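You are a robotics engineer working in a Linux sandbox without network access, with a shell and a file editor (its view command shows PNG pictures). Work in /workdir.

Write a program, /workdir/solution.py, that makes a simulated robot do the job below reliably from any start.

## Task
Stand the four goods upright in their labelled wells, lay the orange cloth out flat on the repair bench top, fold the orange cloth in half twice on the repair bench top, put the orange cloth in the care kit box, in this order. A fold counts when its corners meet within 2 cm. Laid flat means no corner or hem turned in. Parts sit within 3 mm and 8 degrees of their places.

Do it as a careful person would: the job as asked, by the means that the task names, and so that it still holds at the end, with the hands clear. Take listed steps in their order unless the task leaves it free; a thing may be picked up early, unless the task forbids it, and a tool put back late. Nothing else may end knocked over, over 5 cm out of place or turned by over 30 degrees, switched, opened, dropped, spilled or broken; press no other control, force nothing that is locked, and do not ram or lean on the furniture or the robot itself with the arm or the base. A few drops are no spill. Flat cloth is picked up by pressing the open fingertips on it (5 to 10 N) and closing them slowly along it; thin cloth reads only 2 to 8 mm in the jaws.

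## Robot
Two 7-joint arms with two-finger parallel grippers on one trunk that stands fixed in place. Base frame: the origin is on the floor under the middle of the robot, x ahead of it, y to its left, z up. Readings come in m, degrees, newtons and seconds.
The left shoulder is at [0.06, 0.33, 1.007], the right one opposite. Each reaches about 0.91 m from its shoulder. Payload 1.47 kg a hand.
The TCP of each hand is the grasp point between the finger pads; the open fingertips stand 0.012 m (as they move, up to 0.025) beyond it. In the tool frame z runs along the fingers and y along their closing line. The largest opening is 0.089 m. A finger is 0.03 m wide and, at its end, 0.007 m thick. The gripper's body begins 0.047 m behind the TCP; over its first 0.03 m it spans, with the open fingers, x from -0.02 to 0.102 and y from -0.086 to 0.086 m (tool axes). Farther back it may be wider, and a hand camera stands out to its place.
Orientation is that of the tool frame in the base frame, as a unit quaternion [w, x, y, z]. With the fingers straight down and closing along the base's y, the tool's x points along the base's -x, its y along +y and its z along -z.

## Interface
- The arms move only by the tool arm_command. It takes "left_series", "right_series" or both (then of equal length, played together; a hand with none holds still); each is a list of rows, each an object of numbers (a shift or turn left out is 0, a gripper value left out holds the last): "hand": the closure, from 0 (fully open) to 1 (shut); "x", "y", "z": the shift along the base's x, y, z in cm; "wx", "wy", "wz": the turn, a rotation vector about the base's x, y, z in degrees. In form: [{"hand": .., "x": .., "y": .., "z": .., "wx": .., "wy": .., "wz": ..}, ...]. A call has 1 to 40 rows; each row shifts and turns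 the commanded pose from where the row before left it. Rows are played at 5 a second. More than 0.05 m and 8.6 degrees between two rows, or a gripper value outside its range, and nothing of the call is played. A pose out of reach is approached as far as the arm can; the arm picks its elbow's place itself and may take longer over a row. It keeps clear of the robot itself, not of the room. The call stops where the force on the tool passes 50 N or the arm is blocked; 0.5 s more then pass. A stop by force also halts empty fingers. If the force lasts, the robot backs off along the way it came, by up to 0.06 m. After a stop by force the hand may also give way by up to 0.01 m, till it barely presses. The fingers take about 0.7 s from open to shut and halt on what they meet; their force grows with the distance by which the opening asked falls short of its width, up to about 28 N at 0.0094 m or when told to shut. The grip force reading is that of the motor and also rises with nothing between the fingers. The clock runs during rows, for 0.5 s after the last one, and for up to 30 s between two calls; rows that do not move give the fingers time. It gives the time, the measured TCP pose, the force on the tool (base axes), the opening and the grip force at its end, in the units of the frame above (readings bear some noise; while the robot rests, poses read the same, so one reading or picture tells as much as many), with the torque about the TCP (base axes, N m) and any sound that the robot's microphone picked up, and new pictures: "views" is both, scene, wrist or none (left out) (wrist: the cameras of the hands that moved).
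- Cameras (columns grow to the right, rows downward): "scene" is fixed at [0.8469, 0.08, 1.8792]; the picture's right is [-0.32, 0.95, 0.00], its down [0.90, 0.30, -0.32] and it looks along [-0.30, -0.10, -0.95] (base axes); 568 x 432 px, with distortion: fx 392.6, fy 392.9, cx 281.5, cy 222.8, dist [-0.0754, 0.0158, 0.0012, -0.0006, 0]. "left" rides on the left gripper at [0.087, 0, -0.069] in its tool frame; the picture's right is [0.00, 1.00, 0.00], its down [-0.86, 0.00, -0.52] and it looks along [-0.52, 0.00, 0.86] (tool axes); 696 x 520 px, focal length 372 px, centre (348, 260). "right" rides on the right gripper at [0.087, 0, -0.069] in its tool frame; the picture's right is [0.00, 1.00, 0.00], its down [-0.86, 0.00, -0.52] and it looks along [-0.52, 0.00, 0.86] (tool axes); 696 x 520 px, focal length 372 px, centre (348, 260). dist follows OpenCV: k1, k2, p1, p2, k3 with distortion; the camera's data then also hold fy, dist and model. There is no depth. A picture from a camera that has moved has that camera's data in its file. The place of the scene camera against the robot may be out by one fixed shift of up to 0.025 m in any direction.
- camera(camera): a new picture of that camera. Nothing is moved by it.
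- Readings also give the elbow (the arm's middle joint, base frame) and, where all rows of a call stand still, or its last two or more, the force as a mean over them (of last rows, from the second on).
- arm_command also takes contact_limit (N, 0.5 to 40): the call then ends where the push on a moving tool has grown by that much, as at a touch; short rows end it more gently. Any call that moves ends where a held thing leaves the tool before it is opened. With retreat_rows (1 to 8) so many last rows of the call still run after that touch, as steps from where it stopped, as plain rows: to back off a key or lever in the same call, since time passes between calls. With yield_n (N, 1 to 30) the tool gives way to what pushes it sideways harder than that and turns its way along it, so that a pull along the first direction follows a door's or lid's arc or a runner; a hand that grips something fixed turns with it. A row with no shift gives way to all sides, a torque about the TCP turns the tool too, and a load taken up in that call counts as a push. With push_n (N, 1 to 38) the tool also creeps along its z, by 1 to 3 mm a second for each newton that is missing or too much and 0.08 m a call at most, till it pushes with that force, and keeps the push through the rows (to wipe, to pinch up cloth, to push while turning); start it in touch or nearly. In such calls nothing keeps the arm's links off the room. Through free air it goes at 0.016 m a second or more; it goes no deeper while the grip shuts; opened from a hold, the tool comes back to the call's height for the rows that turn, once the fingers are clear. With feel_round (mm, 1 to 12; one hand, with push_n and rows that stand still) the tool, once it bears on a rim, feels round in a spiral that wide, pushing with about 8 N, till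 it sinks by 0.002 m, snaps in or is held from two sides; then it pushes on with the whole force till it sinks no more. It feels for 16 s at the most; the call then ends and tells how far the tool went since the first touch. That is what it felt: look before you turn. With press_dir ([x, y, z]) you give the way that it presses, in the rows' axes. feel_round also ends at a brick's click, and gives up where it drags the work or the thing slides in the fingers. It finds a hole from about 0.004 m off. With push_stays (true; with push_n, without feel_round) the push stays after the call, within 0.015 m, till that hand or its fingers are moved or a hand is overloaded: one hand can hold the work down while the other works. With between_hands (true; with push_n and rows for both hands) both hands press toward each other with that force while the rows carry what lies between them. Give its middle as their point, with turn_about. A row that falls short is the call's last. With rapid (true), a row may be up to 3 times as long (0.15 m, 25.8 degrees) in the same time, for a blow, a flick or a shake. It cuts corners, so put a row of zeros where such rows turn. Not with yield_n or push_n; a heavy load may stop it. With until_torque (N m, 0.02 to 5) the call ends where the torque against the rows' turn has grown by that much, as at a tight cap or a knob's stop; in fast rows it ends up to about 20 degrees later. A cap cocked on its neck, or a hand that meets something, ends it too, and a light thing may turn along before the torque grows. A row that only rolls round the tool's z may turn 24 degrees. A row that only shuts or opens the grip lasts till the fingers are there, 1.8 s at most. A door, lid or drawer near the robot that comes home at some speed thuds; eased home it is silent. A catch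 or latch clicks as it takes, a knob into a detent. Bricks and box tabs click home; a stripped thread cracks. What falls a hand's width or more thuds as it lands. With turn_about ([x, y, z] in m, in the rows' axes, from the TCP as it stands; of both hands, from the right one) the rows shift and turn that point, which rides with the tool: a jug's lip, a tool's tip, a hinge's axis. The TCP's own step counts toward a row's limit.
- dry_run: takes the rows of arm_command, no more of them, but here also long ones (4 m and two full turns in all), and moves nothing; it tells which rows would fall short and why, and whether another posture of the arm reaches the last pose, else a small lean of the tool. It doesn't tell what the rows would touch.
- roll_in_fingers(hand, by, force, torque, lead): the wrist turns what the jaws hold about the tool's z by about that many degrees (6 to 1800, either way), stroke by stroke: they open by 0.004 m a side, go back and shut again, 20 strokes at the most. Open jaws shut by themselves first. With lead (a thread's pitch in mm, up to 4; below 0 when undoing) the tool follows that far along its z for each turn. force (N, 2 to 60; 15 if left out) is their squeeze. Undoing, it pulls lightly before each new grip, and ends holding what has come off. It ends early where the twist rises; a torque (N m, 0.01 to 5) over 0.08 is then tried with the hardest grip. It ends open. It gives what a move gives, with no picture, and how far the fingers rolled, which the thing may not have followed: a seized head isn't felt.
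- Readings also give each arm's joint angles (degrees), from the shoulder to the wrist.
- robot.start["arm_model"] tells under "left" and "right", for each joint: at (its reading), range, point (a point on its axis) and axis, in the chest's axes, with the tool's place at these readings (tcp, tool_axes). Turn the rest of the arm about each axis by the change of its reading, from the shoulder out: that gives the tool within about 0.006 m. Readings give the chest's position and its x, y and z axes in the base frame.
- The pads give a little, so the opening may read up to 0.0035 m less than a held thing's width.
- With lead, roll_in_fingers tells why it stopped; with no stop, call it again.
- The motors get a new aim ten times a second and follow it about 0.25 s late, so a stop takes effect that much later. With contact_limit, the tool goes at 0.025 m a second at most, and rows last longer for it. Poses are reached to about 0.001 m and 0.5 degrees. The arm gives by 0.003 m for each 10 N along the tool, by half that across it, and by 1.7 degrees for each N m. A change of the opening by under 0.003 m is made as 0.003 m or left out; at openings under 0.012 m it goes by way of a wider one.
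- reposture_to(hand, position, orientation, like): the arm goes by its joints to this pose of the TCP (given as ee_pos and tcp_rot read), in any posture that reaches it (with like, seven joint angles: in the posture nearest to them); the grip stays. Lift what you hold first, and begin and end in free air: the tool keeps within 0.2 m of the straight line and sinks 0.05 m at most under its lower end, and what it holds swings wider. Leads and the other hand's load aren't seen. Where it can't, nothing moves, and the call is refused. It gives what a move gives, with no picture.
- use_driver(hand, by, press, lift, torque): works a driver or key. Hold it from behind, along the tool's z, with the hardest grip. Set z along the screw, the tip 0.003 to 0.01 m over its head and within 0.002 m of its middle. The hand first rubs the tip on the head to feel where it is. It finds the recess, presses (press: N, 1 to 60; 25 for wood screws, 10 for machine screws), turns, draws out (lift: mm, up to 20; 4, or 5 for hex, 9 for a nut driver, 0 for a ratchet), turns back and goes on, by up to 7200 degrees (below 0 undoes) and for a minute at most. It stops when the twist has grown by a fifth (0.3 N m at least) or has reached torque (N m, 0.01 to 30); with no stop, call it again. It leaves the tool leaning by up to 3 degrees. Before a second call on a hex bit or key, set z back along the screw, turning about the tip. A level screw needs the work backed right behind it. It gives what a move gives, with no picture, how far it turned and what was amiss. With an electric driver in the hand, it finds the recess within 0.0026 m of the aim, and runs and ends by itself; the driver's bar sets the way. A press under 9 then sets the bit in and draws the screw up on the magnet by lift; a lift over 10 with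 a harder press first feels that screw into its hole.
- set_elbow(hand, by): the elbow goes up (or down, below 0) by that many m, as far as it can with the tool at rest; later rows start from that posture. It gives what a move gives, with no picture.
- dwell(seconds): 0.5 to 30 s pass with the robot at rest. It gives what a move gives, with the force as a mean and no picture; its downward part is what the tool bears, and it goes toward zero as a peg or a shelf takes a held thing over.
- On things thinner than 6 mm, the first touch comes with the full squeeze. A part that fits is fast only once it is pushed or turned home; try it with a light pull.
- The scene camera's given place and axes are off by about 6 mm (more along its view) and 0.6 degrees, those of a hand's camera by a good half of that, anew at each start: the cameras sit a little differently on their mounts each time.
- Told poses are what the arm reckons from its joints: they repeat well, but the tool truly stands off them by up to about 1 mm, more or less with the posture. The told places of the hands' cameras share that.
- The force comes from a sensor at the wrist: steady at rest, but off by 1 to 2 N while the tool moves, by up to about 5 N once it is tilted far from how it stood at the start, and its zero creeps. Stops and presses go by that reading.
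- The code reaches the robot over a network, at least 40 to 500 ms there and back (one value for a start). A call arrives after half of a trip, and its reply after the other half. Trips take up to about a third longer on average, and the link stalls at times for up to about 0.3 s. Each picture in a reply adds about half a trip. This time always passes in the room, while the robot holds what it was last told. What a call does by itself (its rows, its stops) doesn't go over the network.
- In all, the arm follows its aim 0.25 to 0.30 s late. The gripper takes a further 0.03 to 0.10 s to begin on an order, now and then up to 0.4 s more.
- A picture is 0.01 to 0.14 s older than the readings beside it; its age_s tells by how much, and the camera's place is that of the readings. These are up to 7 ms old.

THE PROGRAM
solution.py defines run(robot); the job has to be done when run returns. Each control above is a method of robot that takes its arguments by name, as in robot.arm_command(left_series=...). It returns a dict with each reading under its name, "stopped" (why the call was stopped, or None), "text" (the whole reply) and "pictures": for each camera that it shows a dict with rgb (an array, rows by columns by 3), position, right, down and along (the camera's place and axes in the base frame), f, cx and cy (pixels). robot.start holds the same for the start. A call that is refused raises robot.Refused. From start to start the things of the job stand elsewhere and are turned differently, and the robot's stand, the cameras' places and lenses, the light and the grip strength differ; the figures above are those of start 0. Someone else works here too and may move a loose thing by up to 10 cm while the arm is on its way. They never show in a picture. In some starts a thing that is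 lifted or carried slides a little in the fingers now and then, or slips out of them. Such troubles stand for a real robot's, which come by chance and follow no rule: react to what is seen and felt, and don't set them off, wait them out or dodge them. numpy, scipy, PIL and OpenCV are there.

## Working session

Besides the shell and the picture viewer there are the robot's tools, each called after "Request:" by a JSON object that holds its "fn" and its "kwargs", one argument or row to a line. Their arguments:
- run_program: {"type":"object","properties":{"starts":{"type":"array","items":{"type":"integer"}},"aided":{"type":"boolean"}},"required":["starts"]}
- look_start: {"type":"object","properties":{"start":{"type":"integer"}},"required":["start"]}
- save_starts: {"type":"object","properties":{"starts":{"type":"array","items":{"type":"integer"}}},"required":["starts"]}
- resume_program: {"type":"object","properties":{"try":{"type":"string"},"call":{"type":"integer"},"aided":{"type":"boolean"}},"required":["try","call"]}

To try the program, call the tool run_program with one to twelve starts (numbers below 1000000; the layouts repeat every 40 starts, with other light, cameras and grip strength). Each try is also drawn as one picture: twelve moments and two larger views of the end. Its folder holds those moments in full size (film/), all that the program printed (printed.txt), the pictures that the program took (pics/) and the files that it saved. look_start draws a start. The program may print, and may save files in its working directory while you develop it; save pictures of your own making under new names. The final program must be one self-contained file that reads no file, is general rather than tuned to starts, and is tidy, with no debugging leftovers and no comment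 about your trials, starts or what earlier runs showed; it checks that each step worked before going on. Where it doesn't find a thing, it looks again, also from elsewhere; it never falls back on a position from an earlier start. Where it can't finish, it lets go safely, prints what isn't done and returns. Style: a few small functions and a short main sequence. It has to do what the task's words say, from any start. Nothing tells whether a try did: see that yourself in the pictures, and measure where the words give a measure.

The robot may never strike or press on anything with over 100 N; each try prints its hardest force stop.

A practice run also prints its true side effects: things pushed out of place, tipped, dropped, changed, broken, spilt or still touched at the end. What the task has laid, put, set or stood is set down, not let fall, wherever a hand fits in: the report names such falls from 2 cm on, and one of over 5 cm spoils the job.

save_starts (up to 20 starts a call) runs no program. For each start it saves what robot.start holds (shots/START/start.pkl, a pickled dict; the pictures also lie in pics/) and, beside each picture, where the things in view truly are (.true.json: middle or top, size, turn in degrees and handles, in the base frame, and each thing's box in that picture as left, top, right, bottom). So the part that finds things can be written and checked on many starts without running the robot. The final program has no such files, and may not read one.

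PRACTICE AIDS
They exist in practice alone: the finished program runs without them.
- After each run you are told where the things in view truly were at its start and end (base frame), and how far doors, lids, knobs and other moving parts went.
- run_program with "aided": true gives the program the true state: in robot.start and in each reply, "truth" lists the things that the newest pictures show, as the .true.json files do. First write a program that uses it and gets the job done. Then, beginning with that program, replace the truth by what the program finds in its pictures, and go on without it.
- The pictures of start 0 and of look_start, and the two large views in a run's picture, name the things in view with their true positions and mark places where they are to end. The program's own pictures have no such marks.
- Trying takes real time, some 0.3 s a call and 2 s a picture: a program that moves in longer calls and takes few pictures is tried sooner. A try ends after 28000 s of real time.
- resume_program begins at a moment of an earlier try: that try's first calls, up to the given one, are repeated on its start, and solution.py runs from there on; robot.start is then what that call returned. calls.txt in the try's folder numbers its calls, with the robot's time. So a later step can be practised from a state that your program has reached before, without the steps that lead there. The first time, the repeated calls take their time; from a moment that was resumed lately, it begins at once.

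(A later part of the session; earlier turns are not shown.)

```bash
cd /workdir && sed -n 1,330p src/cloth.py
```

```text
# ---------------------------------------------------------------- the stand

def look_for_stand(rig, bench):
    """The (x, y, yaw) of the empty stand's small middle holder; the yaw points to the board's right or far end."""
    for dy in (-0.53, -0.65, -0.4):
        plan = Plan(rig.view('right', (0.62, bench.box[1] + dy), 0.3, 0, 28), (FRONT + 0.01, -0.75), (BACK - 0.02, 0.2), 0.006, 0.002)
        mask = cv2.morphologyEx(cv2.morphologyEx(colour_mask(plan.rgb, 'wood'), cv2.MORPH_OPEN, disc(3)), cv2.MORPH_CLOSE, disc(7))
        for outline in outlines(mask)[:3]:
            corners = cv2.boxPoints(cv2.minAreaRect(np.float32(plan.place(outline))))
            short, long = sorted(np.diff(corners[:3], axis=0), key=np.linalg.norm)
            log('stand', corners.mean(0), np.linalg.norm([short, long], axis=1), bearing(long), (tr('stand') or {}).get('centre'))  #D
            if np.allclose(np.linalg.norm([short, long], axis=1), (0.09, 0.25), atol=0.015):
                yaw = wrap(bearing(long) + 50, 180) - 50
                return np.r_[corners.mean(0) + 0.018 * heading(yaw), yaw]
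    raise Trouble('the stand is not in view')


def move_stand(rig, start, end):
    def pose(place, height):
        return fingertip_pose(rig, 'right', place[:2], height, place[2]) or rig.reaching('right', above(place, height), place[2])
    rig.move({'right': [pose(start, 0.04)]}, opening=0.06)
    rig.move({'right': [pose(start, 0.009)]}, contact_limit=5)
    rig.grip(['right'], 0, 2)
    log('stand grip', rig.opening('right'), rig.tip('right'))  #D
    if not 0.01 < rig.opening('right') < 0.045:
        raise Trouble('the fingers missed the stand')
    rig.move({'right': [pose(start, 0.014), pose(end, 0.014)]}, step=0.015)
    rig.move({'right': [pose(end, 0.008)]}, contact_limit=4)
    release(rig, 'right', 0.03)


def move_stand_aside(rig, bench):
    """Turns the stand end-on within the length of bench that it took up, to make room for the cloth."""
    place = look_for_stand(rig, bench)
    if bench.stand_home is None or abs(place[2] - bench.stand_home[2]) < 5:
        bench.stand_home = place
    aside = bench.stand_home[1] - 0.06
    move_stand(rig, place, (0.66, aside, 0))
    low, high = aside + 0.045 + 0.22, bench.box[1] - BOX[1] - 0.22
    bench.lane = np.clip(0, low, high) if low < high else (low + high) / 2


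def put_stand_back(rig, bench):
    move_stand(rig, look_for_stand(rig, bench), bench.stand_home)
    if not np.allclose(look_for_stand(rig, bench), bench.stand_home, 0, (0.02, 0.02, 10)):
        raise Trouble('the stand is not in its place')


# ---------------------------------------------------------------- seeing the cloth

SIDE = 0.29         # side of the square cloth
INSET = 0.019       # from a side of the cloth to the middle of a pad that grips its corner
OVERHANG = (0.023, 0.024, 0.026)    # how far it juts over the bench's edge to be gripped flat, by its number of folds


def look_down(rig, bench, y):
    """A map of the bench round this y, set right by where that camera first saw the front edge."""
    hand = nearer_hand(y)
    plan = Plan(rig.view(hand, (0.62, y), 0.35, 0, 28), (FRONT - 0.075, y - 0.35), (0.93, y + 0.35), 0.002)
    shade = np.log1p(cv2.GaussianBlur(np.float32(plan.rgb[..., 0]), (0, 0), 1))[62:80, 200:500]
    plan.low[0] -= bench.edge_errors.setdefault(hand, plan.step * (np.percentile(shade[4:] - shade[:-4], 65, 1).argmax() - 7))
    log('edge', hand, bench.edge_errors[hand])  #D
    return plan


def look_at_cloth(rig, bench):
    """The cloth's outline on the bench as seen from straight above: anticlockwise, a point a mm."""
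    spots = [bench.lane, bench.box[1], bench.lane - 0.25]
    for count, y in enumerate(spots):
        plan = look_down(rig, bench, y)
        mask = cv2.morphologyEx(colour_mask(plan.rgb, 'orange'), cv2.MORPH_CLOSE, disc(15))
        found = [o for o in outlines(cv2.morphologyEx(mask, cv2.MORPH_OPEN, disc(3))) if plan.place(o.mean(0))[0] < BACK]
        if found and area(found[0]) > 3000:
            outline = resampled(plan.place(found[0]))
            if abs(outline[:, 1] - y).max() < 0.2 or abs(outline[:, 1].mean() - y) < 0.04 or count > 3:
                snap('cloth', plan, [c.point for c in corners_of(outline) if c.score > 0.01], [], rig, outline)  #D
                bench.plan = plan
                return outline
            spots.insert(count + 1, outline[:, 1].mean())
    raise Trouble('the cloth is not in view')


def resampled(outline):
    if cv2.contourArea(outline.astype(np.float32), True) < 0:
        outline = outline[::-1]
    outline = np.mean([np.roll(outline, k, 0) for k in (-1, 0, 1)], 0)
    closed = np.r_[outline, outline[:1]]
    length = np.r_[0, np.cumsum(np.linalg.norm(np.diff(closed, axis=0), axis=1))]
    return np.stack([np.interp(np.arange(0, length[-1], 0.001), length, c) for c in closed.T], 1)


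def straight_run(outline, start, way):
    """The end of the straight stretch of the outline that begins at index `start`."""
    points = outline[(start + way * np.arange(min(340, len(outline) // 2))) % len(outline)] - outline[start]
    for n in range(12, len(points), 2):
        along = unit(points[n])
        if np.abs(points[:n] @ [-along[1], along[0]]).max() > 0.003 + 0.00003 * n:
            break
    return outline[start] + points[n - 4]


class Corner:
    """A sharp point of the outline, with the straight edges that leave it anticlockwise and clockwise."""

    def __init__(self, outline, index):
        self.point = outline[index]
        self.ends = [straight_run(outline, index, way) for way in (1, -1)]
        self.lengths = [np.linalg.norm(end - self.point) for end in self.ends]
        self.edges = [unit(outline[(index + way * int(np.clip(1000 * n, 15, 50))) % len(outline)]
                           - outline[(index + way * 4) % len(outline)]) for way, n in zip((1, -1), self.lengths)]
        self.angle = (bearing(self.edges[1]) - bearing(self.edges[0])) % 360
        self.inward = heading(bearing(self.edges[0]) + self.angle / 2)
        self.score = (min(min(self.lengths), 0.1) + 0.3 * min(max(self.lengths), 0.1)) * np.exp(-((self.angle - 88) / 25) ** 2)


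def bends(outline, span):
    """By how many degrees the outline turns at each point, judged over so many mm on either side."""
    ahead, behind = np.roll(outline, -span, 0) - outline, outline - np.roll(outline, span, 0)
    return wrap(np.degrees(np.arctan2(ahead[:, 1], ahead[:, 0]) - np.arctan2(behind[:, 1], behind[:, 0])))


def corners_of(outline):
    bend = bends(outline, 10)
    peak = np.max([np.roll(bend, k) for k in range(-12, 13)], 0)
    return [Corner(outline, i) for i in np.flatnonzero((bend >= peak) & ((bend > min(30, bend.max() - 1)) | (bends(outline, 25) > 45)))]


def tips_of(outline):
    """The indices of the four tips of a roughly oblong outline, anticlockwise from the near left one."""
    box = cv2.boxPoints(cv2.minAreaRect(np.float32(outline)))
    ways = [unit(unit(box[k] - box[k - 1]) + unit(box[k] - box[k - 3])) for k in range(4)]
    return [np.argmax(outline @ way) for way in sorted(ways, key=lambda w: (bearing(w) - 90) % 360)]


def quadrilateral(outline):
    """Where the lines of the four sides meet, in the order of the tips."""
    tips, lines = tips_of(outline), []
    for start, end in zip(tips, np.roll(tips, -1)):
        length = (end - start) % len(outline)
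        side = np.roll(outline, -start, 0)[length // 10:length - length // 10 + 2]
        dx, dy, x, y = cv2.fitLine(np.float32(1000 * side), cv2.DIST_HUBER, 0, 0.01, 0.001).ravel()
        lines.append(np.cross((x / 1000, y / 1000, 1), (dx, dy, 0)))
    corners = np.cross(np.roll(lines, 1, 0), lines)
    return corners[:, :2] / (corners[:, 2:] + 1e-6)


def sides(quad):
    return np.linalg.norm(np.roll(quad, -1, 0) - quad, axis=1)


def missing_tips(outline):
    """How far the outline stays behind each corner of its quadrilateral."""
    return np.array([((corner - outline) @ unit(corner - outline.mean(0))).min() for corner in quadrilateral(outline)])


def bluntness(outline):
    """For each tip, from 0 if it is whole and square to 1 or more if it curls."""
    return (90 - bends(outline, 15)[tips_of(outline)] + 2000 * missing_tips(outline)) / 50


def has_shape(outline, folds):
    """Whether the outline is that of the flat cloth folded so often, with all its tips."""
    quad, size = quadrilateral(outline), SIDE * np.array([[1, 1], [0.5, 1], [0.5, 0.5]][folds])
    excess = np.sort((sides(quad)[:2] + sides(quad)[2:]) / 2) - size
    skewed = np.r_[sides(quad)[:2] - sides(quad)[2:], np.ptp(np.linalg.norm(quad[:2] - quad[2:], axis=1))]
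    log('shape', folds, area(outline) / size.prod(), np.round(1000 * excess), np.round(1000 * skewed), np.round(1000 * missing_tips(outline)))  #D
    return (abs(excess - 0.004).max() < 0.01 and (excess.sum() < 0.0185 or not folds)
            and abs(skewed).max() < 0.022 and missing_tips(outline).max() < 0.018)


def falls_short(plan, outline):
    """Whether the edge of the top layer shows across the far half of the folded cloth."""
    corners = np.sort(np.int32((quadrilateral(outline) - plan.low) / plan.step), 0)
    shade = plan.shade(1.3)[corners[2, 0] - 75:corners[2, 0] - 17, corners[1, 1] + 15:corners[2, 1] - 15]
    log('short', (np.abs(shade[2:] - shade[:-2]).max(0) > 0.05).mean())  #D
    return (np.abs(shade[2:] - shade[:-2]).max(0) > 0.05).mean() > 0.5


def curls_back(plan, outline):
    """Whether a far tip of the top layer stands up and casts a deep shadow."""
    inside = cv2.fillPoly(np.zeros(plan.rgb.shape[:2], np.uint8), [np.int32((outline - plan.low) / plan.step)[:, ::-1]], 1)
    pixels = np.argwhere(cv2.erode(inside, disc(15)))
    shade, places = plan.shade(2)[tuple(pixels.T)], plan.place(pixels[:, ::-1])
    patches = [shade[np.linalg.norm(places - corner, axis=1) < 0.045] for corner in quadrilateral(outline)[2:]]
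    log('dark', [np.median(patch) - patch.min() for patch in patches])  #D
    return max(np.median(patch) - patch.min() for patch in patches) > 0.4


def corners_meet(plan, outline, far):
    """Whether the top layer ends on the tips that lay at `far` before the fold."""
    log('moved', np.linalg.norm(outline[tips_of(outline)[2:]] - far, axis=1))  #D
    return (np.linalg.norm(outline[tips_of(outline)[2:]] - far, axis=1).max() < 0.025
            and not falls_short(plan, outline) and not curls_back(plan, outline))


# ---------------------------------------------------------------- fingertips on the cloth

def fingertip_pose(rig, hand, spot, height, yaw):
    """Both fingertips at one height over `spot`: if the reach demands a lean, it is about their closing line."""
    way = heading(yaw) * np.sign(heading(yaw) @ heading(rig.azimuth(hand, spot)))
    for lean in range(33):
        axes = attitude(yaw, lean * way)
        position = above(spot, height + 0.014 * np.sin(np.radians(lean))) - TIP * axes[:, 2]
        if rig.stretch(hand, position, axes) < 0.97:
            return position, axes
    return None


def aim(rig, bench, hand, middle, outward, travel, opening):
    """(pose, direction) for jaws in line with `outward`, or as near it as the reach and the room allow, that will travel so far."""
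    ahead = rig.azimuth(hand, middle)
    for askew, liked in product((0, 15, -15, 30, -30, 45, -45), (75 * SIGN[hand], -60 * SIGN[hand])):
        way = heading(bearing(outward) + askew)
        yaw = ahead + liked + wrap(bearing(way) + 90 - ahead - liked, 180)
        ends = sorted([middle, middle + travel * outward], key=lambda p: np.linalg.norm(p - rig.shoulder[hand][:2]))
        if pose := fingertip_pose(rig, hand, ends[1], 0.002, yaw):
            poses = [(pose[0] + np.r_[spot - ends[1], 0], pose[1]) for spot in (middle, *ends)]
            if all(clearance(p, opening, bench.obstacles()) > 0.01 for p in poses):
                return poses[0], way
    return None


def aim_pinch(rig, bench, hand, point, inward):
    return aim(rig, bench, hand, point + 0.019 * inward, -inward, -0.04, 0.054)


def touch_down(rig, poses, opening):
    poses = {h: lifted(pose, fingertip(opening) - TIP) for h, pose in poses.items()}
    rig.move({h: [rig.raised(h, pose, 0.06), lifted(pose, 0.02)] for h, pose in poses.items()}, opening=opening)
    rig.move({h: [pose] for h, pose in poses.items()}, contact_limit=8)


def work_jaws(rig, ways, widths, **options):
    """Takes the jaws through these widths such that only the finger toward each hand's way moves."""
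    series = {}
    for hand, way in ways.items():
        _, across, along = rig.pose(hand)[1].T
        rows = series[hand] = [{} for _ in range(len(widths) + 2)]
        for k, (was, width) in enumerate(zip(widths, widths[1:])):
            shift = (width - was) / 2 * across * np.sign(across[:2] @ way) - (fingertip(width) - fingertip(was)) * along
            rows[k + 2].update(zip('xyz', map(float, 100 * shift)))
            rows[k + 3].update(hand=closure(width), wz=0.3 * (-1) ** k)
    rig.command(series, **options)


def rise(rig, hands, height=0.06):
    rig.move({h: [rig.raised(h, rig.pose(h), height)] for h in hands}, step=0.03)


def let_go(rig, hands):
    rig.grip(hands, 0.04)
    rise(rig, hands, 0.1)


def pinch(rig, aims):
    """Presses the open fingertips on the cloth and sweeps the outer one in; a hand that misses tries farther in."""
    if not all(aims.values()):
        raise Trouble('the cloth is out of reach')
    rig.park(*(h for h in HANDS if h not in aims))
    for deeper in (0, 0.012):
        touch_down(rig, {h: (position - np.r_[deeper * way, 0], axes) for h, ((position, axes), way) in aims.items()}, 0.054)
        work_jaws(rig, {h: way for h, (_, way) in aims.items()}, np.r_[np.linspace(0.054, 0.012, 5), 0], push_n=7)
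        log_cloth(rig, 'pinched', aims)  #D
        aims = {h: aims[h] for h in aims if not 0.001 < rig.opening(h) < 0.02}
        if not aims:
            return
        let_go(rig, list(aims))
    raise Trouble('the fingers do not catch the cloth')


def slide(rig, start, end, twist, span=0):
    """Moves and turns the whole cloth under the open fingertips of one hand, or under both hands `span` apart."""
    parts = np.linspace(0, 1, int(np.clip(max(np.linalg.norm(end - start) / 0.012, abs(twist) / 4), 3, 36)))
    poses, series = {}, {}
    for hand in HANDS if span else [nearer_hand(start[1] + end[1])]:
        track = np.array([start + part * (end - start) + SIGN[hand] * span / 2 * heading(90 + (part - 0.5) * twist) for part in parts])
        far = max(track, key=lambda spot: np.linalg.norm(spot - rig.shoulder[hand][:2]))
        if span:
            pose = rig.reaching(hand, above(far, 0.004), 80 * SIGN[hand] - twist / 2, (0, -10 * SIGN[hand]))
        elif not (pose := fingertip_pose(rig, hand, far, 0.003, rig.azimuth(hand, start) - twist + np.clip(twist, -130, 130))):
            raise Trouble('the cloth is out of reach')
        poses[hand] = pose[0] + np.r_[track[0] - far, 0], pose[1]
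        steps = np.diff(np.c_[100 * track, np.outer(twist * parts, -pose[1][:, 2] if span else UP)], axis=0)
        series[hand] = [{}] * 3 + [dict(zip(('x', 'y', 'wx', 'wy', 'wz'), map(float, step))) for step in steps] + [{}]
    rig.park(*(h for h in HANDS if h not in poses))
    touch_down(rig, poses, 0.03 if span else 0.065)
    rig.command(series, push_n=5)
    rise(rig, poses)


def turn_round(rig, bench, outline, y, span=0):
    """Turns the cloth's left side toward the robot."""
    quad = quadrilateral(outline)
    if span: log('MOVE', 'quarter')  #D
    slide(rig, quad.mean(0), np.array([FRONT + 0.03 + sides(quad)[0] / 2, y]), wrap(90 - bearing(quad[3] - quad[0])), span)
    return look_at_cloth(rig, bench)


# ---------------------------------------------------------------- holding the cloth by an edge

def draw_to_edge(rig, side, overhang, y):
    """Slides the cloth till the side with these ends (left, right) juts over the bench's edge."""
    ahead, width = bearing(side[0] - side[1]) - 90, np.linalg.norm(side[0] - side[1])
    slide(rig, np.mean(side, 0) + 0.075 * heading(ahead), np.array([FRONT - overhang + 0.075, y]), -wrap(ahead),
          np.clip(width - 0.11, 0.14, 0.18) * (width > 0.19))


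def edgewise(rig, hand, tip, forward, inward):
    """The pose with the pads parallel to the bench's edge, the fingers leaning forward and toward the other hand."""
    axes = turn([0, -forward, 0]) @ attitude(90 * SIGN[hand], (0, -inward * SIGN[hand]))
    return rig.reaching(hand, tip, *yaw_and_lean(axes))


def grip_overhang(rig, places, thickest=0.02):
    """Each hand brings its lower finger up under the jutting cloth at its y, shuts the upper one and lifts; tells whether all hold it.

    The strong inward lean on the way there and back takes the wrist round its straight position."""
    def poses(opening, *way):
        paths = {h: [edgewise(rig, h, above((FRONT + x, y), z), *leans) for x, z, *leans in way] for h, y in places.items()}
        return {h: [(p + SIGN[h] * opening / 2 * a[:, 1] + (TIP - fingertip(opening)) * a[:, 2], a) for p, a in path]
                for h, path in paths.items()}
    rig.park(*HANDS)
    rig.move(poses(0.08, (0, 0.11, 5, 42), (-0.047, 0.05, 35, 38), (-0.047, -0.03, 35, 24)), opening=0.08)
    rig.move(poses(0.08, (-0.0105, -0.03, 35, 24), (-0.006, 0.007, 35, 24)), step=0.015)
    log('scooped', *[rig.force(h) for h in places])  #D
    work_jaws(rig, dict.fromkeys(places, heading(0)), np.r_[np.linspace(0.08, 0.012, 5), 0])
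    log_cloth(rig, 'flat', places); log('q', [rig.force(h)[2] for h in places], [rig.last[h + '_joint angles'] for h in places])  #D
    if not all(0.001 < rig.opening(h) < thickest for h in places):
        log('TROUBLE missed')  #D
        rig.grip(places, 0.03)
```

```bash
cd /workdir && sed -n 330,620p src/cloth.py; cat src/main.py; cat dev/t8.py
```

```text
        rig.grip(places, 0.03)
        rig.move(poses(0.03, (-0.045, 0.03, 35, 38), (0, 0.11, 5, 42)), step=0.02)
        return False
    rig.move(poses(0, (0, 0.03, 32, 35), (0.015, 0.045, 10, 35)), step=0.02)
    return True


def lay_edge(rig, ends, inward, lighter=0.0):
    """Lets go of the upright edge and wipes it down forward with the near fingers; tells whether both hands still held it."""
    log_cloth(rig, 'landed', HANDS); log('q', [rig.last[h + '_joint angles'] for h in HANDS])  #D
    held = all(map(rig.holds, HANDS))
    rig.grip(HANDS, 0.02)
    wipe = (0.01, 0.017), (0.04 - lighter, 0.017 + lighter), (0.05 - lighter, 0.1)
    rig.move({h: [edgewise(rig, h, above(end + (x, 0), z), -10, inward) for x, z in wipe] for h, end in zip(HANDS, ends)}, step=0.012)
    return held


# ---------------------------------------------------------------- laying the cloth flat

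DRAPE = ((-0.05, 0.31), (-0.05, 0.21), (0.05, 0.07), (0.26, 0.035), (0.285, 0.018))    # (x from the bench's edge, height)


def is_free(bench, point):
    return FRONT + 0.005 < point[0] < BACK - 0.02 and -0.2 < point[1] - bench.lane and point[1] < bench.box[1] - BOX[1] - 0.03


class Pair:
    """Two sharp points of the outline, scored by how much they look like the ends of one hem."""

    def __init__(self, outline, left, right):
        self.corners, self.points = (left, right), np.array([left.point, right.point])
        self.gap, self.skew = np.linalg.norm(left.point - right.point), wrap(bearing(left.point - right.point) - 90)
        depth, across = ((outline - right.point) @ turn(UP * self.skew)[:2, :2]).T
        self.is_near = depth.mean() > 0
        rim = [(depth * np.sign(depth.mean()))[abs(across - part * self.gap) < 0.005].min(initial=1) for part in np.linspace(0.1, 0.9, 9)]
        crooked = max(np.abs(rim).max(), min(depth.max(), -depth.min()))
        self.is_hem = (self.is_near and crooked < 0.022 and 0.68 < self.gap / SIDE < 1.08 and max(left.score, right.score) > 0.05
                       and area(outline) > 0.42 * SIDE ** 2)
        self.hem = self.points + np.outer((rim[-1], rim[0]), heading(self.skew))
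        self.score = (left.score + right.score + (0.3 + 6 * max(left.score, right.score) / (1 + (crooked / 0.025) ** 2)) * min(self.gap, 0.28)
                      - 0.5 * crooked - 4 * area(outline) * (self.gap > 1.12 * SIDE) - abs(self.skew) * area(outline) / 100)

    def aims(self, rig, bench):
        aims = {h: is_free(bench, c.point) and aim_pinch(rig, bench, h, c.point, c.inward) for h, c in zip(HANDS, self.corners)}
        if abs(self.skew) > 40 or not all(aims.values()):
            return None
        left, right = (position[:2] - 0.027 * way + np.outer((0, 0.03, 0.06), axes[:2, 0]) for (position, axes), way in aims.values())
        return aims if np.linalg.norm(left[:, None] - right, axis=2).min() > 0.125 else None


def pairs_of(outline, expected=None):
    """The pairs to lift the cloth by, best first: those that it lies beyond, but not the one that it was last laid down by."""
    pairs = [Pair(outline, a, b) for a, b in product(corners_of(outline), repeat=2) if np.linalg.norm(a.point - b.point) > 0.15]
    if area(outline) < 0.33 * SIDE ** 2:
        pairs = [p for p in pairs if abs(p.skew) < 90]
    else:
        pairs = [p for p in pairs if p.is_near and p.points[:, 0].min() < FRONT + 0.25 and (abs(p.skew) < 50 or area(outline) < 0.85 * SIDE ** 2)]
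    return sorted(pairs, key=lambda p: (expected is not None and 5 * np.linalg.norm(p.points - expected, axis=1).clip(0.03).sum()) - p.score)


def pull_taut(rig, stage, gap):
    """Lifts the cloth and parts the hands till it begins to pull; returns their distance."""
    slack = np.inf
    while True:
        rig.move(stage(gap, (0.125, 0.31)), step=0.03)
        if not all(map(rig.holds, HANDS)):
            raise Trouble('the cloth slipped out')
        pull = (rig.force('right')[1] - rig.force('left')[1]) / 2
        slack = min(slack + 0.1, pull)
        if pull - slack > 0.7 or gap > 1.3 * SIDE:
            log('taut', gap, pull - slack, rig.opening('left'), rig.opening('right'))  #D
            return gap - min(0.012, (pull - slack) / 300)
        gap += 0.012 if abs(gap - 0.84 * SIDE) < 0.04 else 0.02


def spread(rig, bench, pair):
    """Pinches up two points, pulls them apart and draws the cloth onto the bench over its edge, which opens what is tucked under."""
    def stage(gap, *way):
        return {h: [rig.reaching(h, above((FRONT + x, bench.lane - 0.02 + SIGN[h] * gap / 2), z), yaws[h], (0, -(5 + 25 * z) * SIGN[h]))
                    for x, z in way] for h in HANDS}
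    pinch(rig, pair.aims(rig, bench))
    yaws = {h: rig.yaw(h) - pair.skew - wrap(bearing(c.inward) - pair.skew - 180 * (not pair.is_near)) for h, c in zip(HANDS, pair.corners)}
    yaws = {h: SIGN[h] * np.clip(SIGN[h] * yaw + 45, -20, 125) for h, yaw in yaws.items()}
    gap = np.clip(0.9 * np.linalg.norm(rig.tip('left') - rig.tip('right')), 0.09, 0.78 * SIDE)
    rig.move({h: [rig.raised(h, rig.pose(h), 0.05), rig.reaching(h, above(rig.tip(h), 0.13), yaws[h], (0, -8 * SIGN[h]))] for h in HANDS}, step=0.03)
    rig.move(stage(pull_taut(rig, stage, gap), *DRAPE), step=0.025)
    let_go(rig, HANDS)


def turn_over(rig, bench, hem):
    """Takes a hem by its ends without creasing it and draws the cloth off the bench and on again."""
    def stage(gap, *way):
        return {h: [edgewise(rig, h, above((FRONT + x, y + SIGN[h] * gap / 2), z), -35 * x, 5 + 600 * z * max(0, 0.23 - gap))
                    for x, z in way] for h in HANDS}
    y, gap = bench.lane - 0.03, np.linalg.norm(hem[0] - hem[1]) - 2 * INSET
    draw_to_edge(rig, hem, OVERHANG[0] + 0.004, y)
    if not grip_overhang(rig, {h: y + SIGN[h] * gap / 2 for h in HANDS}):
        raise Trouble('the fingers missed the edge of the cloth')
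    if gap + 2 * INSET < 0.98 * SIDE:
        gap = pull_taut(rig, stage, gap - 0.015)
    rig.move(stage(gap, (0.05, 0.29), *DRAPE), step=0.025)
    lay_edge(rig, np.array([(FRONT + DRAPE[-1][0], y + SIGN[h] * gap / 2) for h in HANDS]), 5)


def trail(rig, bench, hand):
    """Lays what one hand holds along the middle of the free part of the bench."""
    rig.grip([OTHER[hand]], OPEN)
    rise(rig, [hand], 0.3)
    rig.park(OTHER[hand])
    way = [((0.62, bench.lane - 0.15 * SIGN[hand]), 0.38), ((0.62, bench.lane + 0.15 * SIGN[hand]), 0.02)]
    rig.move({hand: [rig.reaching(hand, above(xy, height), 70 * SIGN[hand]) for xy, height in way]}, step=0.03)
    let_go(rig, [hand])


def drag_out(rig, bench, outline):
    """Lets the cloth hang from near its outermost point, which parts its layers, and lays it down anew."""
    middle = outline.mean(0)
    corners = sorted((c for c in corners_of(outline) if is_free(bench, c.point)), key=lambda c: -np.linalg.norm(c.point - middle))
    for point, inward in [(c.point + 0.03 * c.inward, c.inward) for c in corners] + [(middle, heading(90))]:
        hand = nearer_hand(point[1])
        if aimed := aim_pinch(rig, bench, hand, point, inward):
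            break
    pinch(rig, {hand: aimed})
    trail(rig, bench, hand)


def attempt(move, rig, bench, subject):
    """Returns the move if it went through; else a hand that still holds the cloth lays it down."""
    log('MOVE', move.__name__)  #D
    try:
        move(rig, bench, subject)
        return move
    except Trouble:
        import sys; log('TROUBLE', sys.exc_info()[1])  #D
        if holding := [h for h in HANDS if rig.holds(h)]:
            trail(rig, bench, holding[0])
    return None


def open_out(rig, bench, outline):
    """Turns the best pair toward the robot and lifts the cloth by it; returns the move that came of it."""
    pairs, start = pairs_of(outline), outline.mean(0)
    if pairs and is_free(bench, start) and (abs(pairs[0].skew) > 20 if pairs[0].is_hem else not pairs[0].aims(rig, bench)):
        turned = (np.r_[pairs[0].points, outline] - start) @ turn(UP * pairs[0].skew)[:2, :2]
        end = (0.65, bench.lane) - (turned.max(0) + turned.min(0)) / 2
        slide(rig, start, end, -pairs[0].skew)
        outline = look_at_cloth(rig, bench)
        pairs = pairs_of(outline, end + turned[:2])
    for pair in pairs:
        if pair.is_hem and abs(pair.skew) < 25:
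            return attempt(turn_over, rig, bench, pair.hem)
        if pair.aims(rig, bench):
            return attempt(spread, rig, bench, pair)
    return None if pairs and is_free(bench, start) else attempt(drag_out, rig, bench, outline)


def is_open(bench, outline):
    """Whether the cloth lies in one layer but for narrow flaps, with a whole side toward the robot."""
    quad = quadrilateral(outline)
    return (area(outline) > max(0.85 * SIDE ** 2, 0.92 * area(quad)) and missing_tips(outline)[:2].max() < 0.026
            and sides(quad)[0] > 0.85 * SIDE and is_free(bench, quad.mean(0) + (0, 0.1)))


def near_hem(outline):
    """The ends of the near side, less what is turned in at its tips."""
    left, right = quadrilateral(outline)[:2]
    return np.array([left, right]) + np.outer(np.clip(missing_tips(outline)[:2] - 0.009, 0, 0.02) * (1, -1), unit(right - left))


def lay_flat(rig, bench, outline):
    """Opens the cloth out and turns it over by its hems till it is square and no tip curls, whichever face it will show in the fold.

    A flap along a side is first turned to the front or back, where that opens it."""
    move, sizes, turns = None, [0, 0], 0
    for _ in range(20):
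        sizes.append(area(outline) / SIDE ** 2)
        if move is turn_over and is_open(bench, outline) and np.diff(sides(quadrilateral(outline)))[::2].sum() > 0.02:
            outline = turn_round(rig, bench, outline, bench.lane - 0.01, 0.18)
        if is_open(bench, outline):
            move = attempt(turn_over, rig, bench, near_hem(outline))
        elif sizes[-1] < sizes[-3] + 0.04:
            move, sizes = attempt(drag_out, rig, bench, outline), [0, 0]
        else:
            move = open_out(rig, bench, outline)
        turns = {turn_over: turns + 1, None: turns}.get(move, 0)
        other_face, outline = bluntness(outline)[2:], look_at_cloth(rig, bench)
        log('blunt', turns, other_face, bluntness(outline))  #D
        if move is turn_over and turns > 1 and has_shape(outline, 0) and max(*other_face - 0.2, *bluntness(outline)) < 0.85 + 0.1 * turns:
            bench.folds = 0
            return outline
    raise Trouble('the cloth does not come flat')


# ---------------------------------------------------------------- folding and packing the cloth

ARCH = ((0.4, 0.09), (0.6, 0.09), (0.7, 0.075)), ((0.92, 0.04), (1, 0.018))    # (part of the way, height) of a fold, up and down
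HEM = (0.025, 0.031)    # how far the hem falls beyond the fingertips, in the first and in the second fold


def take_side(rig, bench, outline, y):
    """Slides the cloth till its near side juts over the edge and grips it there; returns its corners.

    What droops is reckoned from the far side, less a little for a tip that curls."""
    quad, overhang = quadrilateral(outline), OVERHANG[bench.folds]
    lengths = (SIDE, SIDE, 0.51 * SIDE)[bench.folds] - np.clip(0.6 * missing_tips(outline)[:2] - 0.003, 0, 0.005)
    thickest, change = (0.02, 0.003) if bench.folds < 2 else (0.008, -0.004)
    for slack in (0.006, 0.007, 0.01, 0.01):
        draw_to_edge(rig, quad[:2], overhang, y)
        outline = look_at_cloth(rig, bench)
        quad = quadrilateral(outline)
        quad[:, 0] = outline[tips_of(outline), 0][[3, 2, 2, 3]] - (*lengths, 0, 0)
        places = {h: corner[1] - INSET * SIGN[h] for h, corner in zip(HANDS, quad)} if bench.folds < 2 else {'left': quad[:2, 1].mean()}
        log('there', quad)  #D
        if abs(quad[:2, 0] - FRONT + overhang).max() < slack:
            if grip_overhang(rig, places, thickest):
                return quad
            overhang += change
    raise Trouble('the edge of the cloth cannot be gripped')


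def far_tip(rig, hand, expected):
    """Where the hand, halfway through a fold, sees the far tip on its side: lifting the near side may have shifted it."""
    plan = Plan(rig.picture(hand), expected - 0.035, expected + 0.035, 0.003)
    points = plan.place(np.argwhere(cv2.morphologyEx(colour_mask(plan.rgb, 'orange'), cv2.MORPH_OPEN, disc(3)))[:, ::-1])
    snap('far', plan, [expected], [], rig)  #D
    if not 300 < len(points) < 3000:
        return expected
    return np.array([points[np.argmax(points @ (1, SIGN[hand])), 0], SIGN[hand] * np.percentile(SIGN[hand] * points[:, 1], 99)])


def fold(rig, bench, outline):
    """Both hands take a short side by its ends and lay it on the other one."""
    def swing(way):
        sideways = np.average(far[:, 1] - quad[:2, 1], weights=(1, 1 - folds)) - 0.001 * folds
        ends = np.c_[far[:, 0] - HEM[folds], starts[:, 1] + sideways]
        rig.move({h: [edgewise(rig, h, above(start + part * (end - start), z), 10 - 20 * part, 35 + part * (inward - 35)) for part, z in way]
                  for h, start, end in zip(HANDS, starts, ends)}, step=0.02)
        return ends
    folds = bench.folds
    y, inward = min(0, bench.lane - 0.04 + 0.06 * folds), (5, 22)[folds]
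    if np.diff(sides(quadrilateral(outline)))[1] > 0.1:
        outline = turn_round(rig, bench, outline, y)
    quad, bench.folds = take_side(rig, bench, outline, y), None
    starts, far = np.array([rig.tip(h)[:2] for h in HANDS]), quad[:1:-1]
    swing(ARCH[0])
    far = far + [far_tip(rig, h, tip) - tip for h, tip in zip(HANDS[:2 - folds], far)]
    log('drift', far - quad[:1:-1])  #D
    held = lay_edge(rig, swing(ARCH[1]), inward, 0.007 * folds)
    outline = look_at_cloth(rig, bench)
    if held and has_shape(outline, folds + 1) and corners_meet(bench.plan, outline, far[::-1]):
        bench.folds = folds + 1
    return outline


def pack(rig, bench, outline):
    """The left hand grips all four hems over the bench's edge and draws the cloth into the box over its side wall."""
    look_for_box(rig, bench)
    quad = take_side(rig, bench, turn_round(rig, bench, outline, bench.box[1] - 0.24), bench.box[1] - 0.24)
    middle, ready, yaw = quad.mean(0), in_box(bench.box, (-0.038, -0.22)), bench.box[2] - 90
    way = [(middle + part * (ready - middle) - (middle[0] - FRONT) * heading(part * yaw), 0.04, part) for part in (0.25, 0.5, 0.75, 1)]
    way += [(in_box(bench.box, (-0.038, y)), z, 1) for y, z in ((-0.13, 0.07), (-0.04, 0.06), (0.042, 0.028))]
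    rig.move({'left': [rig.reaching('left', above(xy, z), 90 + part * (yaw - 14), 38 * heading(yaw - 20 * part)) for xy, z, part in way]},
             step=0.014)
    log_cloth(rig, 'at', ['left']); log('q', rig.last['left_joint angles'])  #D
    rig.grip(['left'], 0.02)
    rig.shift('left', -0.07 * rig.pose('left')[1][:, 2], step=0.015, slack=0.05)
    rise(rig, ['left'], 0.15)
    look_for_box(rig, bench)
    return look_at_cloth(rig, bench)


def is_packed(bench, outline):
    local = (outline - bench.box[:2]) @ turn(UP * bench.box[2])[:2, :2]
    return np.abs(local - (-0.035, 0)).max() < 0.112


def fold_and_pack_cloth(rig, bench):
    """Goes on from what is seen after each step; a cloth that has lost its shape is laid flat again."""
    rig.rest = {h: rig.reaching(h, above((0.6, bench.lane + 0.33 * SIGN[h]), 0.3), 0) for h in HANDS}
    bench.clutter = np.zeros((0, 3))
    outline = look_at_cloth(rig, bench)
    for _ in range(12):
        in_shape = bench.folds is not None and has_shape(outline, bench.folds)
        if in_shape and bench.folds == 2 and is_packed(bench, outline):
            return
        if not in_shape or not is_free(bench, outline.mean(0)):
            bench.folds = None
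        if bench.folds is not None: log('MOVE', ['fold', 'fold', 'pack'][bench.folds])  #D
        outline = {None: lay_flat, 0: fold, 1: fold, 2: pack}[bench.folds](rig, bench, outline)
    raise Trouble('the cloth does not come right')
# ---------------------------------------------------------------- the job

def let_go_safely(rig):
    """Lowers whatever the hands hold till it rests on something, opens them and takes them clear."""
    holding = [h for h in HANDS if rig.holds(h)]
    with suppress(Trouble, rig.robot.Refused):
        if np.linalg.norm(apart := rig.tip('left') - rig.tip('right')) < 0.2:
            rig.move({h: [(rig.pose(h)[0] + 0.03 * SIGN[h] * unit(apart * (1, 1, 0)), rig.pose(h)[1])] for h in HANDS}, slack=np.inf)
        if holding:
            rig.move({h: [rig.reaching(h, above(rig.tip(h), 0.02), *yaw_and_lean(rig.pose(h)[1]))] for h in holding}, contact_limit=3)
    for hand in HANDS:
        with suppress(Trouble, rig.robot.Refused):
            if rig.closure[hand] == 1 or rig.tip(hand)[2] < BENCH_Z + 0.12:
                release(rig, hand, 0.014 if rig.opening(hand) > 0.006 else 0.05)
    with suppress(Trouble, rig.robot.Refused):
        rig.park(*HANDS)


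def persist(step, tries, rig, *arguments):
    """Runs a step, and again with the hands freed if it goes wrong; tells whether it worked."""
    for _ in range(tries):
        try:
            step(rig, *arguments)
            return True
        except Exception as trouble:
            log('TROUBLE', step.__name__, trouble)  #D
            if isinstance(trouble, KeyError): raise  #D
            if not isinstance(trouble, Trouble): import traceback; log(traceback.format_exc()[-900:])  #D
            reason = trouble
            let_go_safely(rig)
    print(f"Not done: {step.__name__.replace('_', ' ')} ({reason})")
    return False


def run(robot):
    robot = Counted(robot)  #D
    rig, bench = Rig(robot), Bench()
    for hand in HANDS:
        rig.untwist(hand)
    stood = persist(check_cameras, 2, rig, bench) and persist(stand_goods, 6, rig, bench)
    packed = stood and persist(move_stand_aside, 3, rig, bench) and persist(fold_and_pack_cloth, 4, rig, bench)
    if bench.stand_home is not None:
        persist(put_stand_back, 3, rig, bench)
    stood = stood and persist(check_goods, 2, rig, bench)
    let_go_safely(rig)
    print('The goods stand in their wells.' if stood else 'Not done: not all goods stand in their wells.')
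    print('The cloth lies folded in the box.' if packed else 'Not done: the cloth is not folded and in the box.')
_run = run
def run(robot):
    P.update(moves=20, tries=3, stop=False, limit=1600)
    try:
        _run(robot)
    except Exception as e:
        import traceback; log(traceback.format_exc()[-900:])
```

```bash
cd /workdir && cat src/goods.py
```

```text
# ---------------------------------------------------------------- looking round

class Bench:
    """What is known of the things on the bench."""

    def __init__(self):
        self.goods, self.box = the_goods(), None
        self.clutter = np.zeros((0, 3))     # points on the cloth and on the stand
        self.stand_home = None              # (x, y, yaw) where the stand belongs
        self.lane = 0.0                     # y of the middle of the free part of the bench
        self.plan = None                    # the newest picture of the cloth
        self.edge_errors = {}               # how far off each hand's camera sees the front edge
        self.folds = None                   # how often the cloth is folded; None till it has lain flat

    def obstacles(self, good=None):
        walls = np.r_[np.clip(heading(np.arange(0, 360, 3)).T * 2, -1, 1), np.linspace((0.5, -1), (0.5, 1), 20)] * BOX
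        back = np.linspace(above((BACK + 0.01, -0.6), 0.05), above((BACK + 0.01, 0.6), 0.05), 60)
        return np.concatenate([self.clutter, back, np.insert(in_box(self.box, walls), 2, BENCH_Z + RIM, 1)]
                              + [g.surface() for g in self.goods if g is not good and g.pose])

    def seat(self, good):
        return above(in_box(self.box, good.well), FLOOR), turn(UP * self.box[2])

    def is_seated(self, good):
        return (good.pose is not None and good.pose[1][2, 2] > 0.95
                and np.linalg.norm((good.pose[0] - self.seat(good)[0]) / [0.012, 0.012, 0.014]) < 1)


def look_for_box(rig, bench, opening=OPEN):
    """Finds the box from above; goods that stood in it are taken to have moved with it."""
    seated = [good for good in bench.goods if bench.is_seated(good)]
    for y in (0.28 if bench.box is None else bench.box[1], 0.1, 0.45):
        pic = rig.view('left', (0.64, y), 0.33, 0, 28, opening)
        box = find_box(pic, rough_box(pic))
        if box is not None:
            bench.box = box
            for good in seated:
                good.pose = bench.seat(good)
            return
    raise Trouble('the box is not in view')


def check_cameras(rig, bench):
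    """Calibrates both hand cameras over the white floor of the box."""
    look_for_box(rig, bench)
    for hand in HANDS:
        spot = in_box(bench.box, (-0.045, 0))
        yaw = rig.azimuth(hand, spot)
        low = rig.reaching(hand, above(spot - 0.02 * heading(yaw), 0.06), yaw, 31 * heading(yaw))
        rig.move({hand: [rig.raised(hand, low, 0.14), low]}, opening=0.06)
        calibrate(rig, hand, rig.picture(hand))
        rig.park(hand)


def look_for_clutter(rig, bench):
    """Maps the cloth and the stand from above."""
    plan = Plan(rig.view('right', (0.6, bench.box[1] - 0.36), 0.35, 0, 25), (0.48, -0.7), (0.83, bench.box[1]), 0.005, 0.006)
    bench.clutter = np.concatenate([
        np.insert(plan.place(np.argwhere(cv2.morphologyEx(colour_mask(plan.rgb, name), cv2.MORPH_OPEN, disc(3)))[:, ::-1]),
                  2, BENCH_Z + height, 1) for name, height in (('orange', 0.06), ('wood', 0.015))])


def look_at(rig, bench, hand, spot, scale=1.0):
    """Two slanting pictures of a spot; notes the goods that they show."""
    far = np.linalg.norm(spot - rig.shoulder[hand][:2]) - 0.15 * scale > 0.4
    pics = [rig.view(hand, spot + scale * (-0.15 if far else 0.07) * heading(yaw), 0.13 * scale, yaw, 45 * far)
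            for yaw in rig.azimuth(hand, spot) + SIGN[hand] * np.array([-25, 35])]
    keep(rig, hand, pics)  #D
    for good in bench.goods:
        expected = good.pose and np.linalg.norm(good.middle()[:2] - spot) < 0.02
        if expected or not good.pose:
            good.pose = find_good(good, pics)
            if good.pose or expected: log_good(rig, good, hand[0] + ' sees')  #D


def search(rig, bench):
    """Looks along the bench till all goods are found."""
    for x, dy in [(0.62, -0.55), (0.62, -0.35), (0.62, -0.68), *product((0.72, 0.55), (-0.15, 0.05, -0.35, -0.55, 0.25))]:
        if not all(good.pose for good in bench.goods):
            look_at(rig, bench, 'left' if dy > -0.3 else 'right', np.array([x, bench.box[1] + dy]), 1.4)


# ---------------------------------------------------------------- planning a move of a good

def gripper_parts(opening):
    """Boxes (low corner, high corner) round one half of the gripper: pad, finger, link, body, plug, camera."""
    y, z = opening / 2, fingertip(opening)
    return np.array([[(-0.015, 0, z - 0.012), (0.015, y + 0.007, z)], [(-0.015, 0, z - 0.05), (0.015, y + 0.014, z - 0.012)],
                     [(-0.015, y, -0.07), (0.015, y + 0.05, z - 0.055)], [(-0.035, 0, -0.25), (0.035, 0.055, -0.047)],
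                     [(-0.057, 0, -0.25), (0, 0.02, -0.078)], [(0.07, 0, -0.25), (0.108, 0.02, -0.063)]])


def clearance(pose, opening, obstacles):
    """The distance from the gripper to the nearest of these points, up to 12 mm."""
    local = (obstacles - pose[0]) @ pose[1]
    local = local[np.abs(local).max(1) < 0.2, None]
    local[..., 1] = abs(local[..., 1])
    parts = gripper_parts(opening)
    return np.linalg.norm(local - np.clip(local, parts[:, 0], parts[:, 1]), axis=2).min(initial=0.012)


def ease(rig, hand, pose, opening, obstacles):
    """How well a pose suits the hand, by the room round the gripper and the posture; -inf if it can't be taken."""
    position, axes = pose
    yaw, lean = yaw_and_lean(axes)
    ahead = rig.azimuth(hand, position - 0.247 * axes[:, 2])
    if (np.linalg.norm(lean) > 62 or abs(wrap(yaw - ahead)) > 150 or (position + axes @ [0.108, 0, -0.07])[2] < BENCH_Z + 0.02
            or not all(0.3 < rig.stretch(hand, position + rise * UP, axes) < 0.975 for rise in (0, 0.04))):
        return -np.inf
    room = clearance(pose, opening, obstacles)
    strain = (wrap(yaw - ahead) / 100) ** 2 + (np.linalg.norm(lean - 28 * heading(ahead)) / 50) ** 2 + 10 * abs(axes[2, 1])
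    return 200 * room - strain if room > 0.001 else -np.inf


def within(frame, pose):
    return frame[0] + frame[1] @ pose[0], frame[1] @ pose[1]


def relative(frame, pose):
    return (pose[0] - frame[0]) @ frame[1], frame[1].T @ pose[1]


def grasps(good, pose):
    """The tool's poses and the widths at which the good can be taken, with the closing line about level."""
    lying, floor = pose[1][2, 2] < 0.9, BENCH_Z + min(0.001, good.half[0] / 2 - 0.004)    # a thin good takes pressing fingertips
    for spin, lean in product(range(0, 360, 15 if good.round else 90), (0, 15, 25, 35, 45, 60, 75, 90, 105, 120, -30, -45, -90)):
        axes = attitude(spin, lean * heading(spin))
        position, axes = within(pose, (good.grip * UP - 0.011 * axes[:, 2], axes))
        width = 2 * good.half[int(spin % 180 == 0)]
        lowest = position[2] + fingertip(width) * axes[2, 2] - abs(axes[2, :2]) @ (0.015, width / 2 + 0.015)
        if abs(axes[2, 1]) < 0.3 and (lean >= 0 or lying):
            yield (position + UP * max(0, floor - lowest), axes), width


def free_spots(rig, bench, good):
    """Places on the bench between the arms with room round them."""
    spots = np.array(list(product(np.arange(0.56, 0.8, 0.025), np.arange(-0.3, bench.box[1] - 0.16, 0.025))))
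    spots = spots[np.linalg.norm(spots - rig.shoulder['left'][:2], axis=1) < 0.82]
    room = np.linalg.norm(spots[:, None] - bench.obstacles(good)[:, :2], axis=2).min(1)
    spots = spots[room > min(0.065, room.max() - 0.01)]
    return spots[::1 + len(spots) // 12]


def best_move(rig, hands, good, start, goals, obstacles):
    """(hand, tool's pose to pick, width, goal) to take the good from `start` to one of the goals, or None."""
    for hand in hands:
        picks = sorted(((ease(rig, hand, pick, width + 0.016, obstacles), pick, width) for pick, width in grasps(good, start)),
                       key=lambda p: -p[0])
        moves = []
        for first, pick, width in picks:
            if first > -np.inf and len(moves) < 8:
                hold = relative(start, pick)
                second, goal = max(((ease(rig, hand, within(g, hold), width + 0.006, obstacles), g) for g in goals), key=lambda g: g[0])
                moves += [(first + second, hand, pick, width, goal)] * int(second > -np.inf)
        if moves:
            return max(moves, key=lambda m: m[0])[1:]
    return None


def plan_move(rig, bench, good):
    """The good's next move: into its well, else upright within the left hand's reach, else lying so that it can be raised."""
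    obstacles, spots = bench.obstacles(good), free_spots(rig, bench, good)
    foot, axes = bench.seat(good)
    seated = [(foot, axes @ turn(UP * spin)) for spin in range(0, 360, 5 if good.round else 180)]
    standing = [(above(s, 0), turn(UP * (rig.azimuth('left', s) + spin))) for s in spots
                for spin in range(0, 360, 30) if good.round or good.is_lying() or spin % 180 == 0]
    move = (best_move(rig, ['left'], good, good.pose, seated, obstacles)
            or best_move(rig, ['right', 'left'], good, good.pose, standing, obstacles))
    for yaw, spot in product((180, 150, 210, 120, 240), spots):
        if not move:
            lying = above(spot - heading(yaw) * good.length / 2, good.half[0]), turn(UP * yaw) @ turn([0, 90, 0])
            if best_move(rig, HANDS, good, lying, standing, obstacles):
                rolled = [(lying[0], lying[1] @ turn(UP * spin)) for spin in (0, 180)]
                move = best_move(rig, HANDS, good, good.pose, rolled, obstacles)
    return move


# ---------------------------------------------------------------- moving the goods

def lifted(pose, rise):
    return pose[0] + rise * UP, pose[1]


def take(rig, hand, pick, width):
    """Tells whether the fingers got down and hold something of that width."""
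    if rig.twist(hand) > 75:
        rig.park(hand)
    rig.move({hand: [rig.raised(hand, pick, 0.135)]}, opening=width + 0.016)
    rig.move({hand: [lifted(pick, 0.04), pick]}, contact_limit=6)
    if np.linalg.norm(rig.pose(hand)[0] - pick[0]) < 0.006:
        rig.grip([hand], 0, 2)
    return -0.004 < rig.opening(hand) - max(width, 0.007) < 0.002


def carry(rig, hand, pose, obstacles):
    """Takes the held good to a pose, no higher than the things on the way demand."""
    way = np.linspace(rig.tip(hand)[:2], pose[0][:2], 30)
    passed = np.linalg.norm(obstacles[:, None, :2] - way, axis=2).min(1) < 0.08
    height = obstacles[passed, 2].max(initial=BENCH_Z + RIM) - BENCH_Z + 0.075
    rig.move({hand: [lifted(rig.pose(hand), 0.03), rig.raised(hand, rig.pose(hand), height), rig.raised(hand, pose, height), pose]},
             step=0.035)


def release(rig, hand, wider):
    rig.grip([hand], rig.opening(hand) + wider, 2)
    rig.move({hand: [lifted(rig.pose(hand), 0.04), rig.raised(hand, rig.pose(hand), 0.135)]}, step=0.025, slack=np.inf)


def set_down(rig, hand, pose, obstacles):
    carry(rig, hand, lifted(pose, 0.02), obstacles)
    rig.shift(hand, -0.03 * UP, contact_limit=2.5)
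    release(rig, hand, 0.016)


def put_in_well(rig, bench, good, hold, axes):
    """Lowers the held good into its well, feeling for the hole if it meets the rim; tells whether it went in."""
    axes = bench.seat(good)[1].T @ axes

    def over(rise):
        return lifted(within(bench.seat(good), (axes @ hold[0], axes @ hold[1])), rise)
    for attempt in range(2):
        carry(rig, 'left', over(0.04), bench.obstacles(good))
        box = find_box(rig.picture('left'), bench.box)
        if box is not None or attempt:
            break
        look_for_box(rig, bench, opening=None)
    bench.box = bench.box if box is None else box
    rig.move({'left': [over(0.034)]})
    rig.move({'left': [over(-0.008)]}, contact_limit=3)
    log_good(rig, good, 'touch', within(rig.pose('left'), relative(hold, (np.zeros(3), np.eye(3)))))  #D
    if rig.pose('left')[0][2] > over(0.012)[0][2]:
        rig.command({'left': [{}] * 3}, push_n=5, feel_round=5, press_dir=[0, 0, -1])
        log_good(rig, good, 'felt', within(rig.pose('left'), relative(hold, (np.zeros(3), np.eye(3)))))  #D
    return rig.pose('left')[0][2] < over(0.012)[0][2]


def draw_clear(rig, bench, good):
    """Draws a lying good away from what hems it in, under the nearly shut fingertips."""
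    obstacles, opening, top = bench.obstacles(good), good.half[1] / 2, good.middle() + good.half[0] * UP
    hand, pose = max(((h, rig.reaching(h, top + 0.002 * UP, yaw, limit=0.96)) for h in HANDS for yaw in range(0, 360, 15)),
                     key=lambda option: max(ease(rig, *option, opening, obstacles), -9) - 15 * option[1][1][2, 2])
    way = max(heading(np.arange(0, 360, 20)).T, key=lambda w: np.linalg.norm(obstacles[:, :2] - top[:2] - 0.015 * w, axis=1).min())
    log('NUDGE', good.name, hand, way, *yaw_and_lean(pose[1]))  #D
    good.pose, good.hemmed_in = (good.pose[0] + np.r_[0.02 * way, 0], good.pose[1]), False
    rig.park(OTHER[hand])
    rig.move({hand: [rig.raised(hand, pose, 0.135)]}, opening=opening)
    rig.move({hand: [lifted(pose, 0.04), lifted(pose, -0.005)]}, contact_limit=3)
    rig.command({hand: [{}] * 3 + [dict(zip('xy', map(float, 0.5 * way)))] * 7}, push_n=3, press_dir=[0, 0, -1])
    rise(rig, [hand], 0.135)


def advance(rig, bench, good, hand):
    """Has a close look at the good and takes it one step nearer to its well."""
    look_at(rig, bench, hand, good.middle()[:2])
    if not good.pose or bench.is_seated(good):
        return
    move = plan_move(rig, bench, good)
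    if good.is_lying() and (good.hemmed_in or not move):
        return draw_clear(rig, bench, good)
    if not move:
        raise Trouble('the fingers cannot get round the ' + good.name)
    hand, pick, width, goal = move
    hold, obstacles = relative(good.pose, pick), bench.obstacles(good)
    log('MOVE', good.name, hand, 'pick', pick[0], *yaw_and_lean(pick[1]), 'to', goal[0], *yaw_and_lean(within(goal, hold)[1]))  #D
    rig.park(OTHER[hand])
    good.hemmed_in = not take(rig, hand, pick, width)
    if good.hemmed_in:
        raise Trouble('the fingers missed the ' + good.name)
    fumble(rig, hand, good)  #D
    good.pose, to_well = None, np.allclose(goal[0], bench.seat(good)[0])
    if to_well and put_in_well(rig, bench, good, hold, goal[1]):
        release(rig, hand, 0.006)
        good.pose = bench.seat(good)
        look_at(rig, bench, hand, good.middle()[:2])
    else:
        if to_well:
            goal = max(((above(s, 0), goal[1]) for s in free_spots(rig, bench, good)),
                       key=lambda pose: ease(rig, hand, within(pose, hold), width, obstacles))
        set_down(rig, hand, within(goal, hold), obstacles)
        good.pose = goal
    log_good(rig, good, 'released')  #D
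    rig.park(hand)


def stand_goods(rig, bench):
    """Moves the goods, standing ones first, till all are seen in their wells."""
    look_for_box(rig, bench)
    look_for_clutter(rig, bench)
    search(rig, bench)
    for _ in range(12):
        left = sorted((g for g in bench.goods if g.pose and not bench.is_seated(g)), key=Good.is_lying)
        if not left:
            break
        good, move = next(((g, m) for g in left if (m := plan_move(rig, bench, g))), (left[-1], None))
        if not move and np.any(bench.clutter[:, 2] > BENCH_Z):
            bench.clutter[:, 2] = BENCH_Z - 0.01    # no room: let the fingers brush the cloth
        else:
            advance(rig, bench, good, move[0] if move else nearer_hand(good.middle()[1]))
        if not good.pose:
            search(rig, bench)
    if missing := [g.name for g in bench.goods if not bench.is_seated(g)]:
        raise Trouble('not in its well: ' + ', '.join(missing))


def check_goods(rig, bench):
    """Looks at the wells once more and puts right what no longer stands in them."""
    for good in bench.goods:
        if bench.is_seated(good):
            look_at(rig, bench, 'left', good.middle()[:2])
    if not all(map(bench.is_seated, bench.goods)):
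        stand_goods(rig, bench)
```

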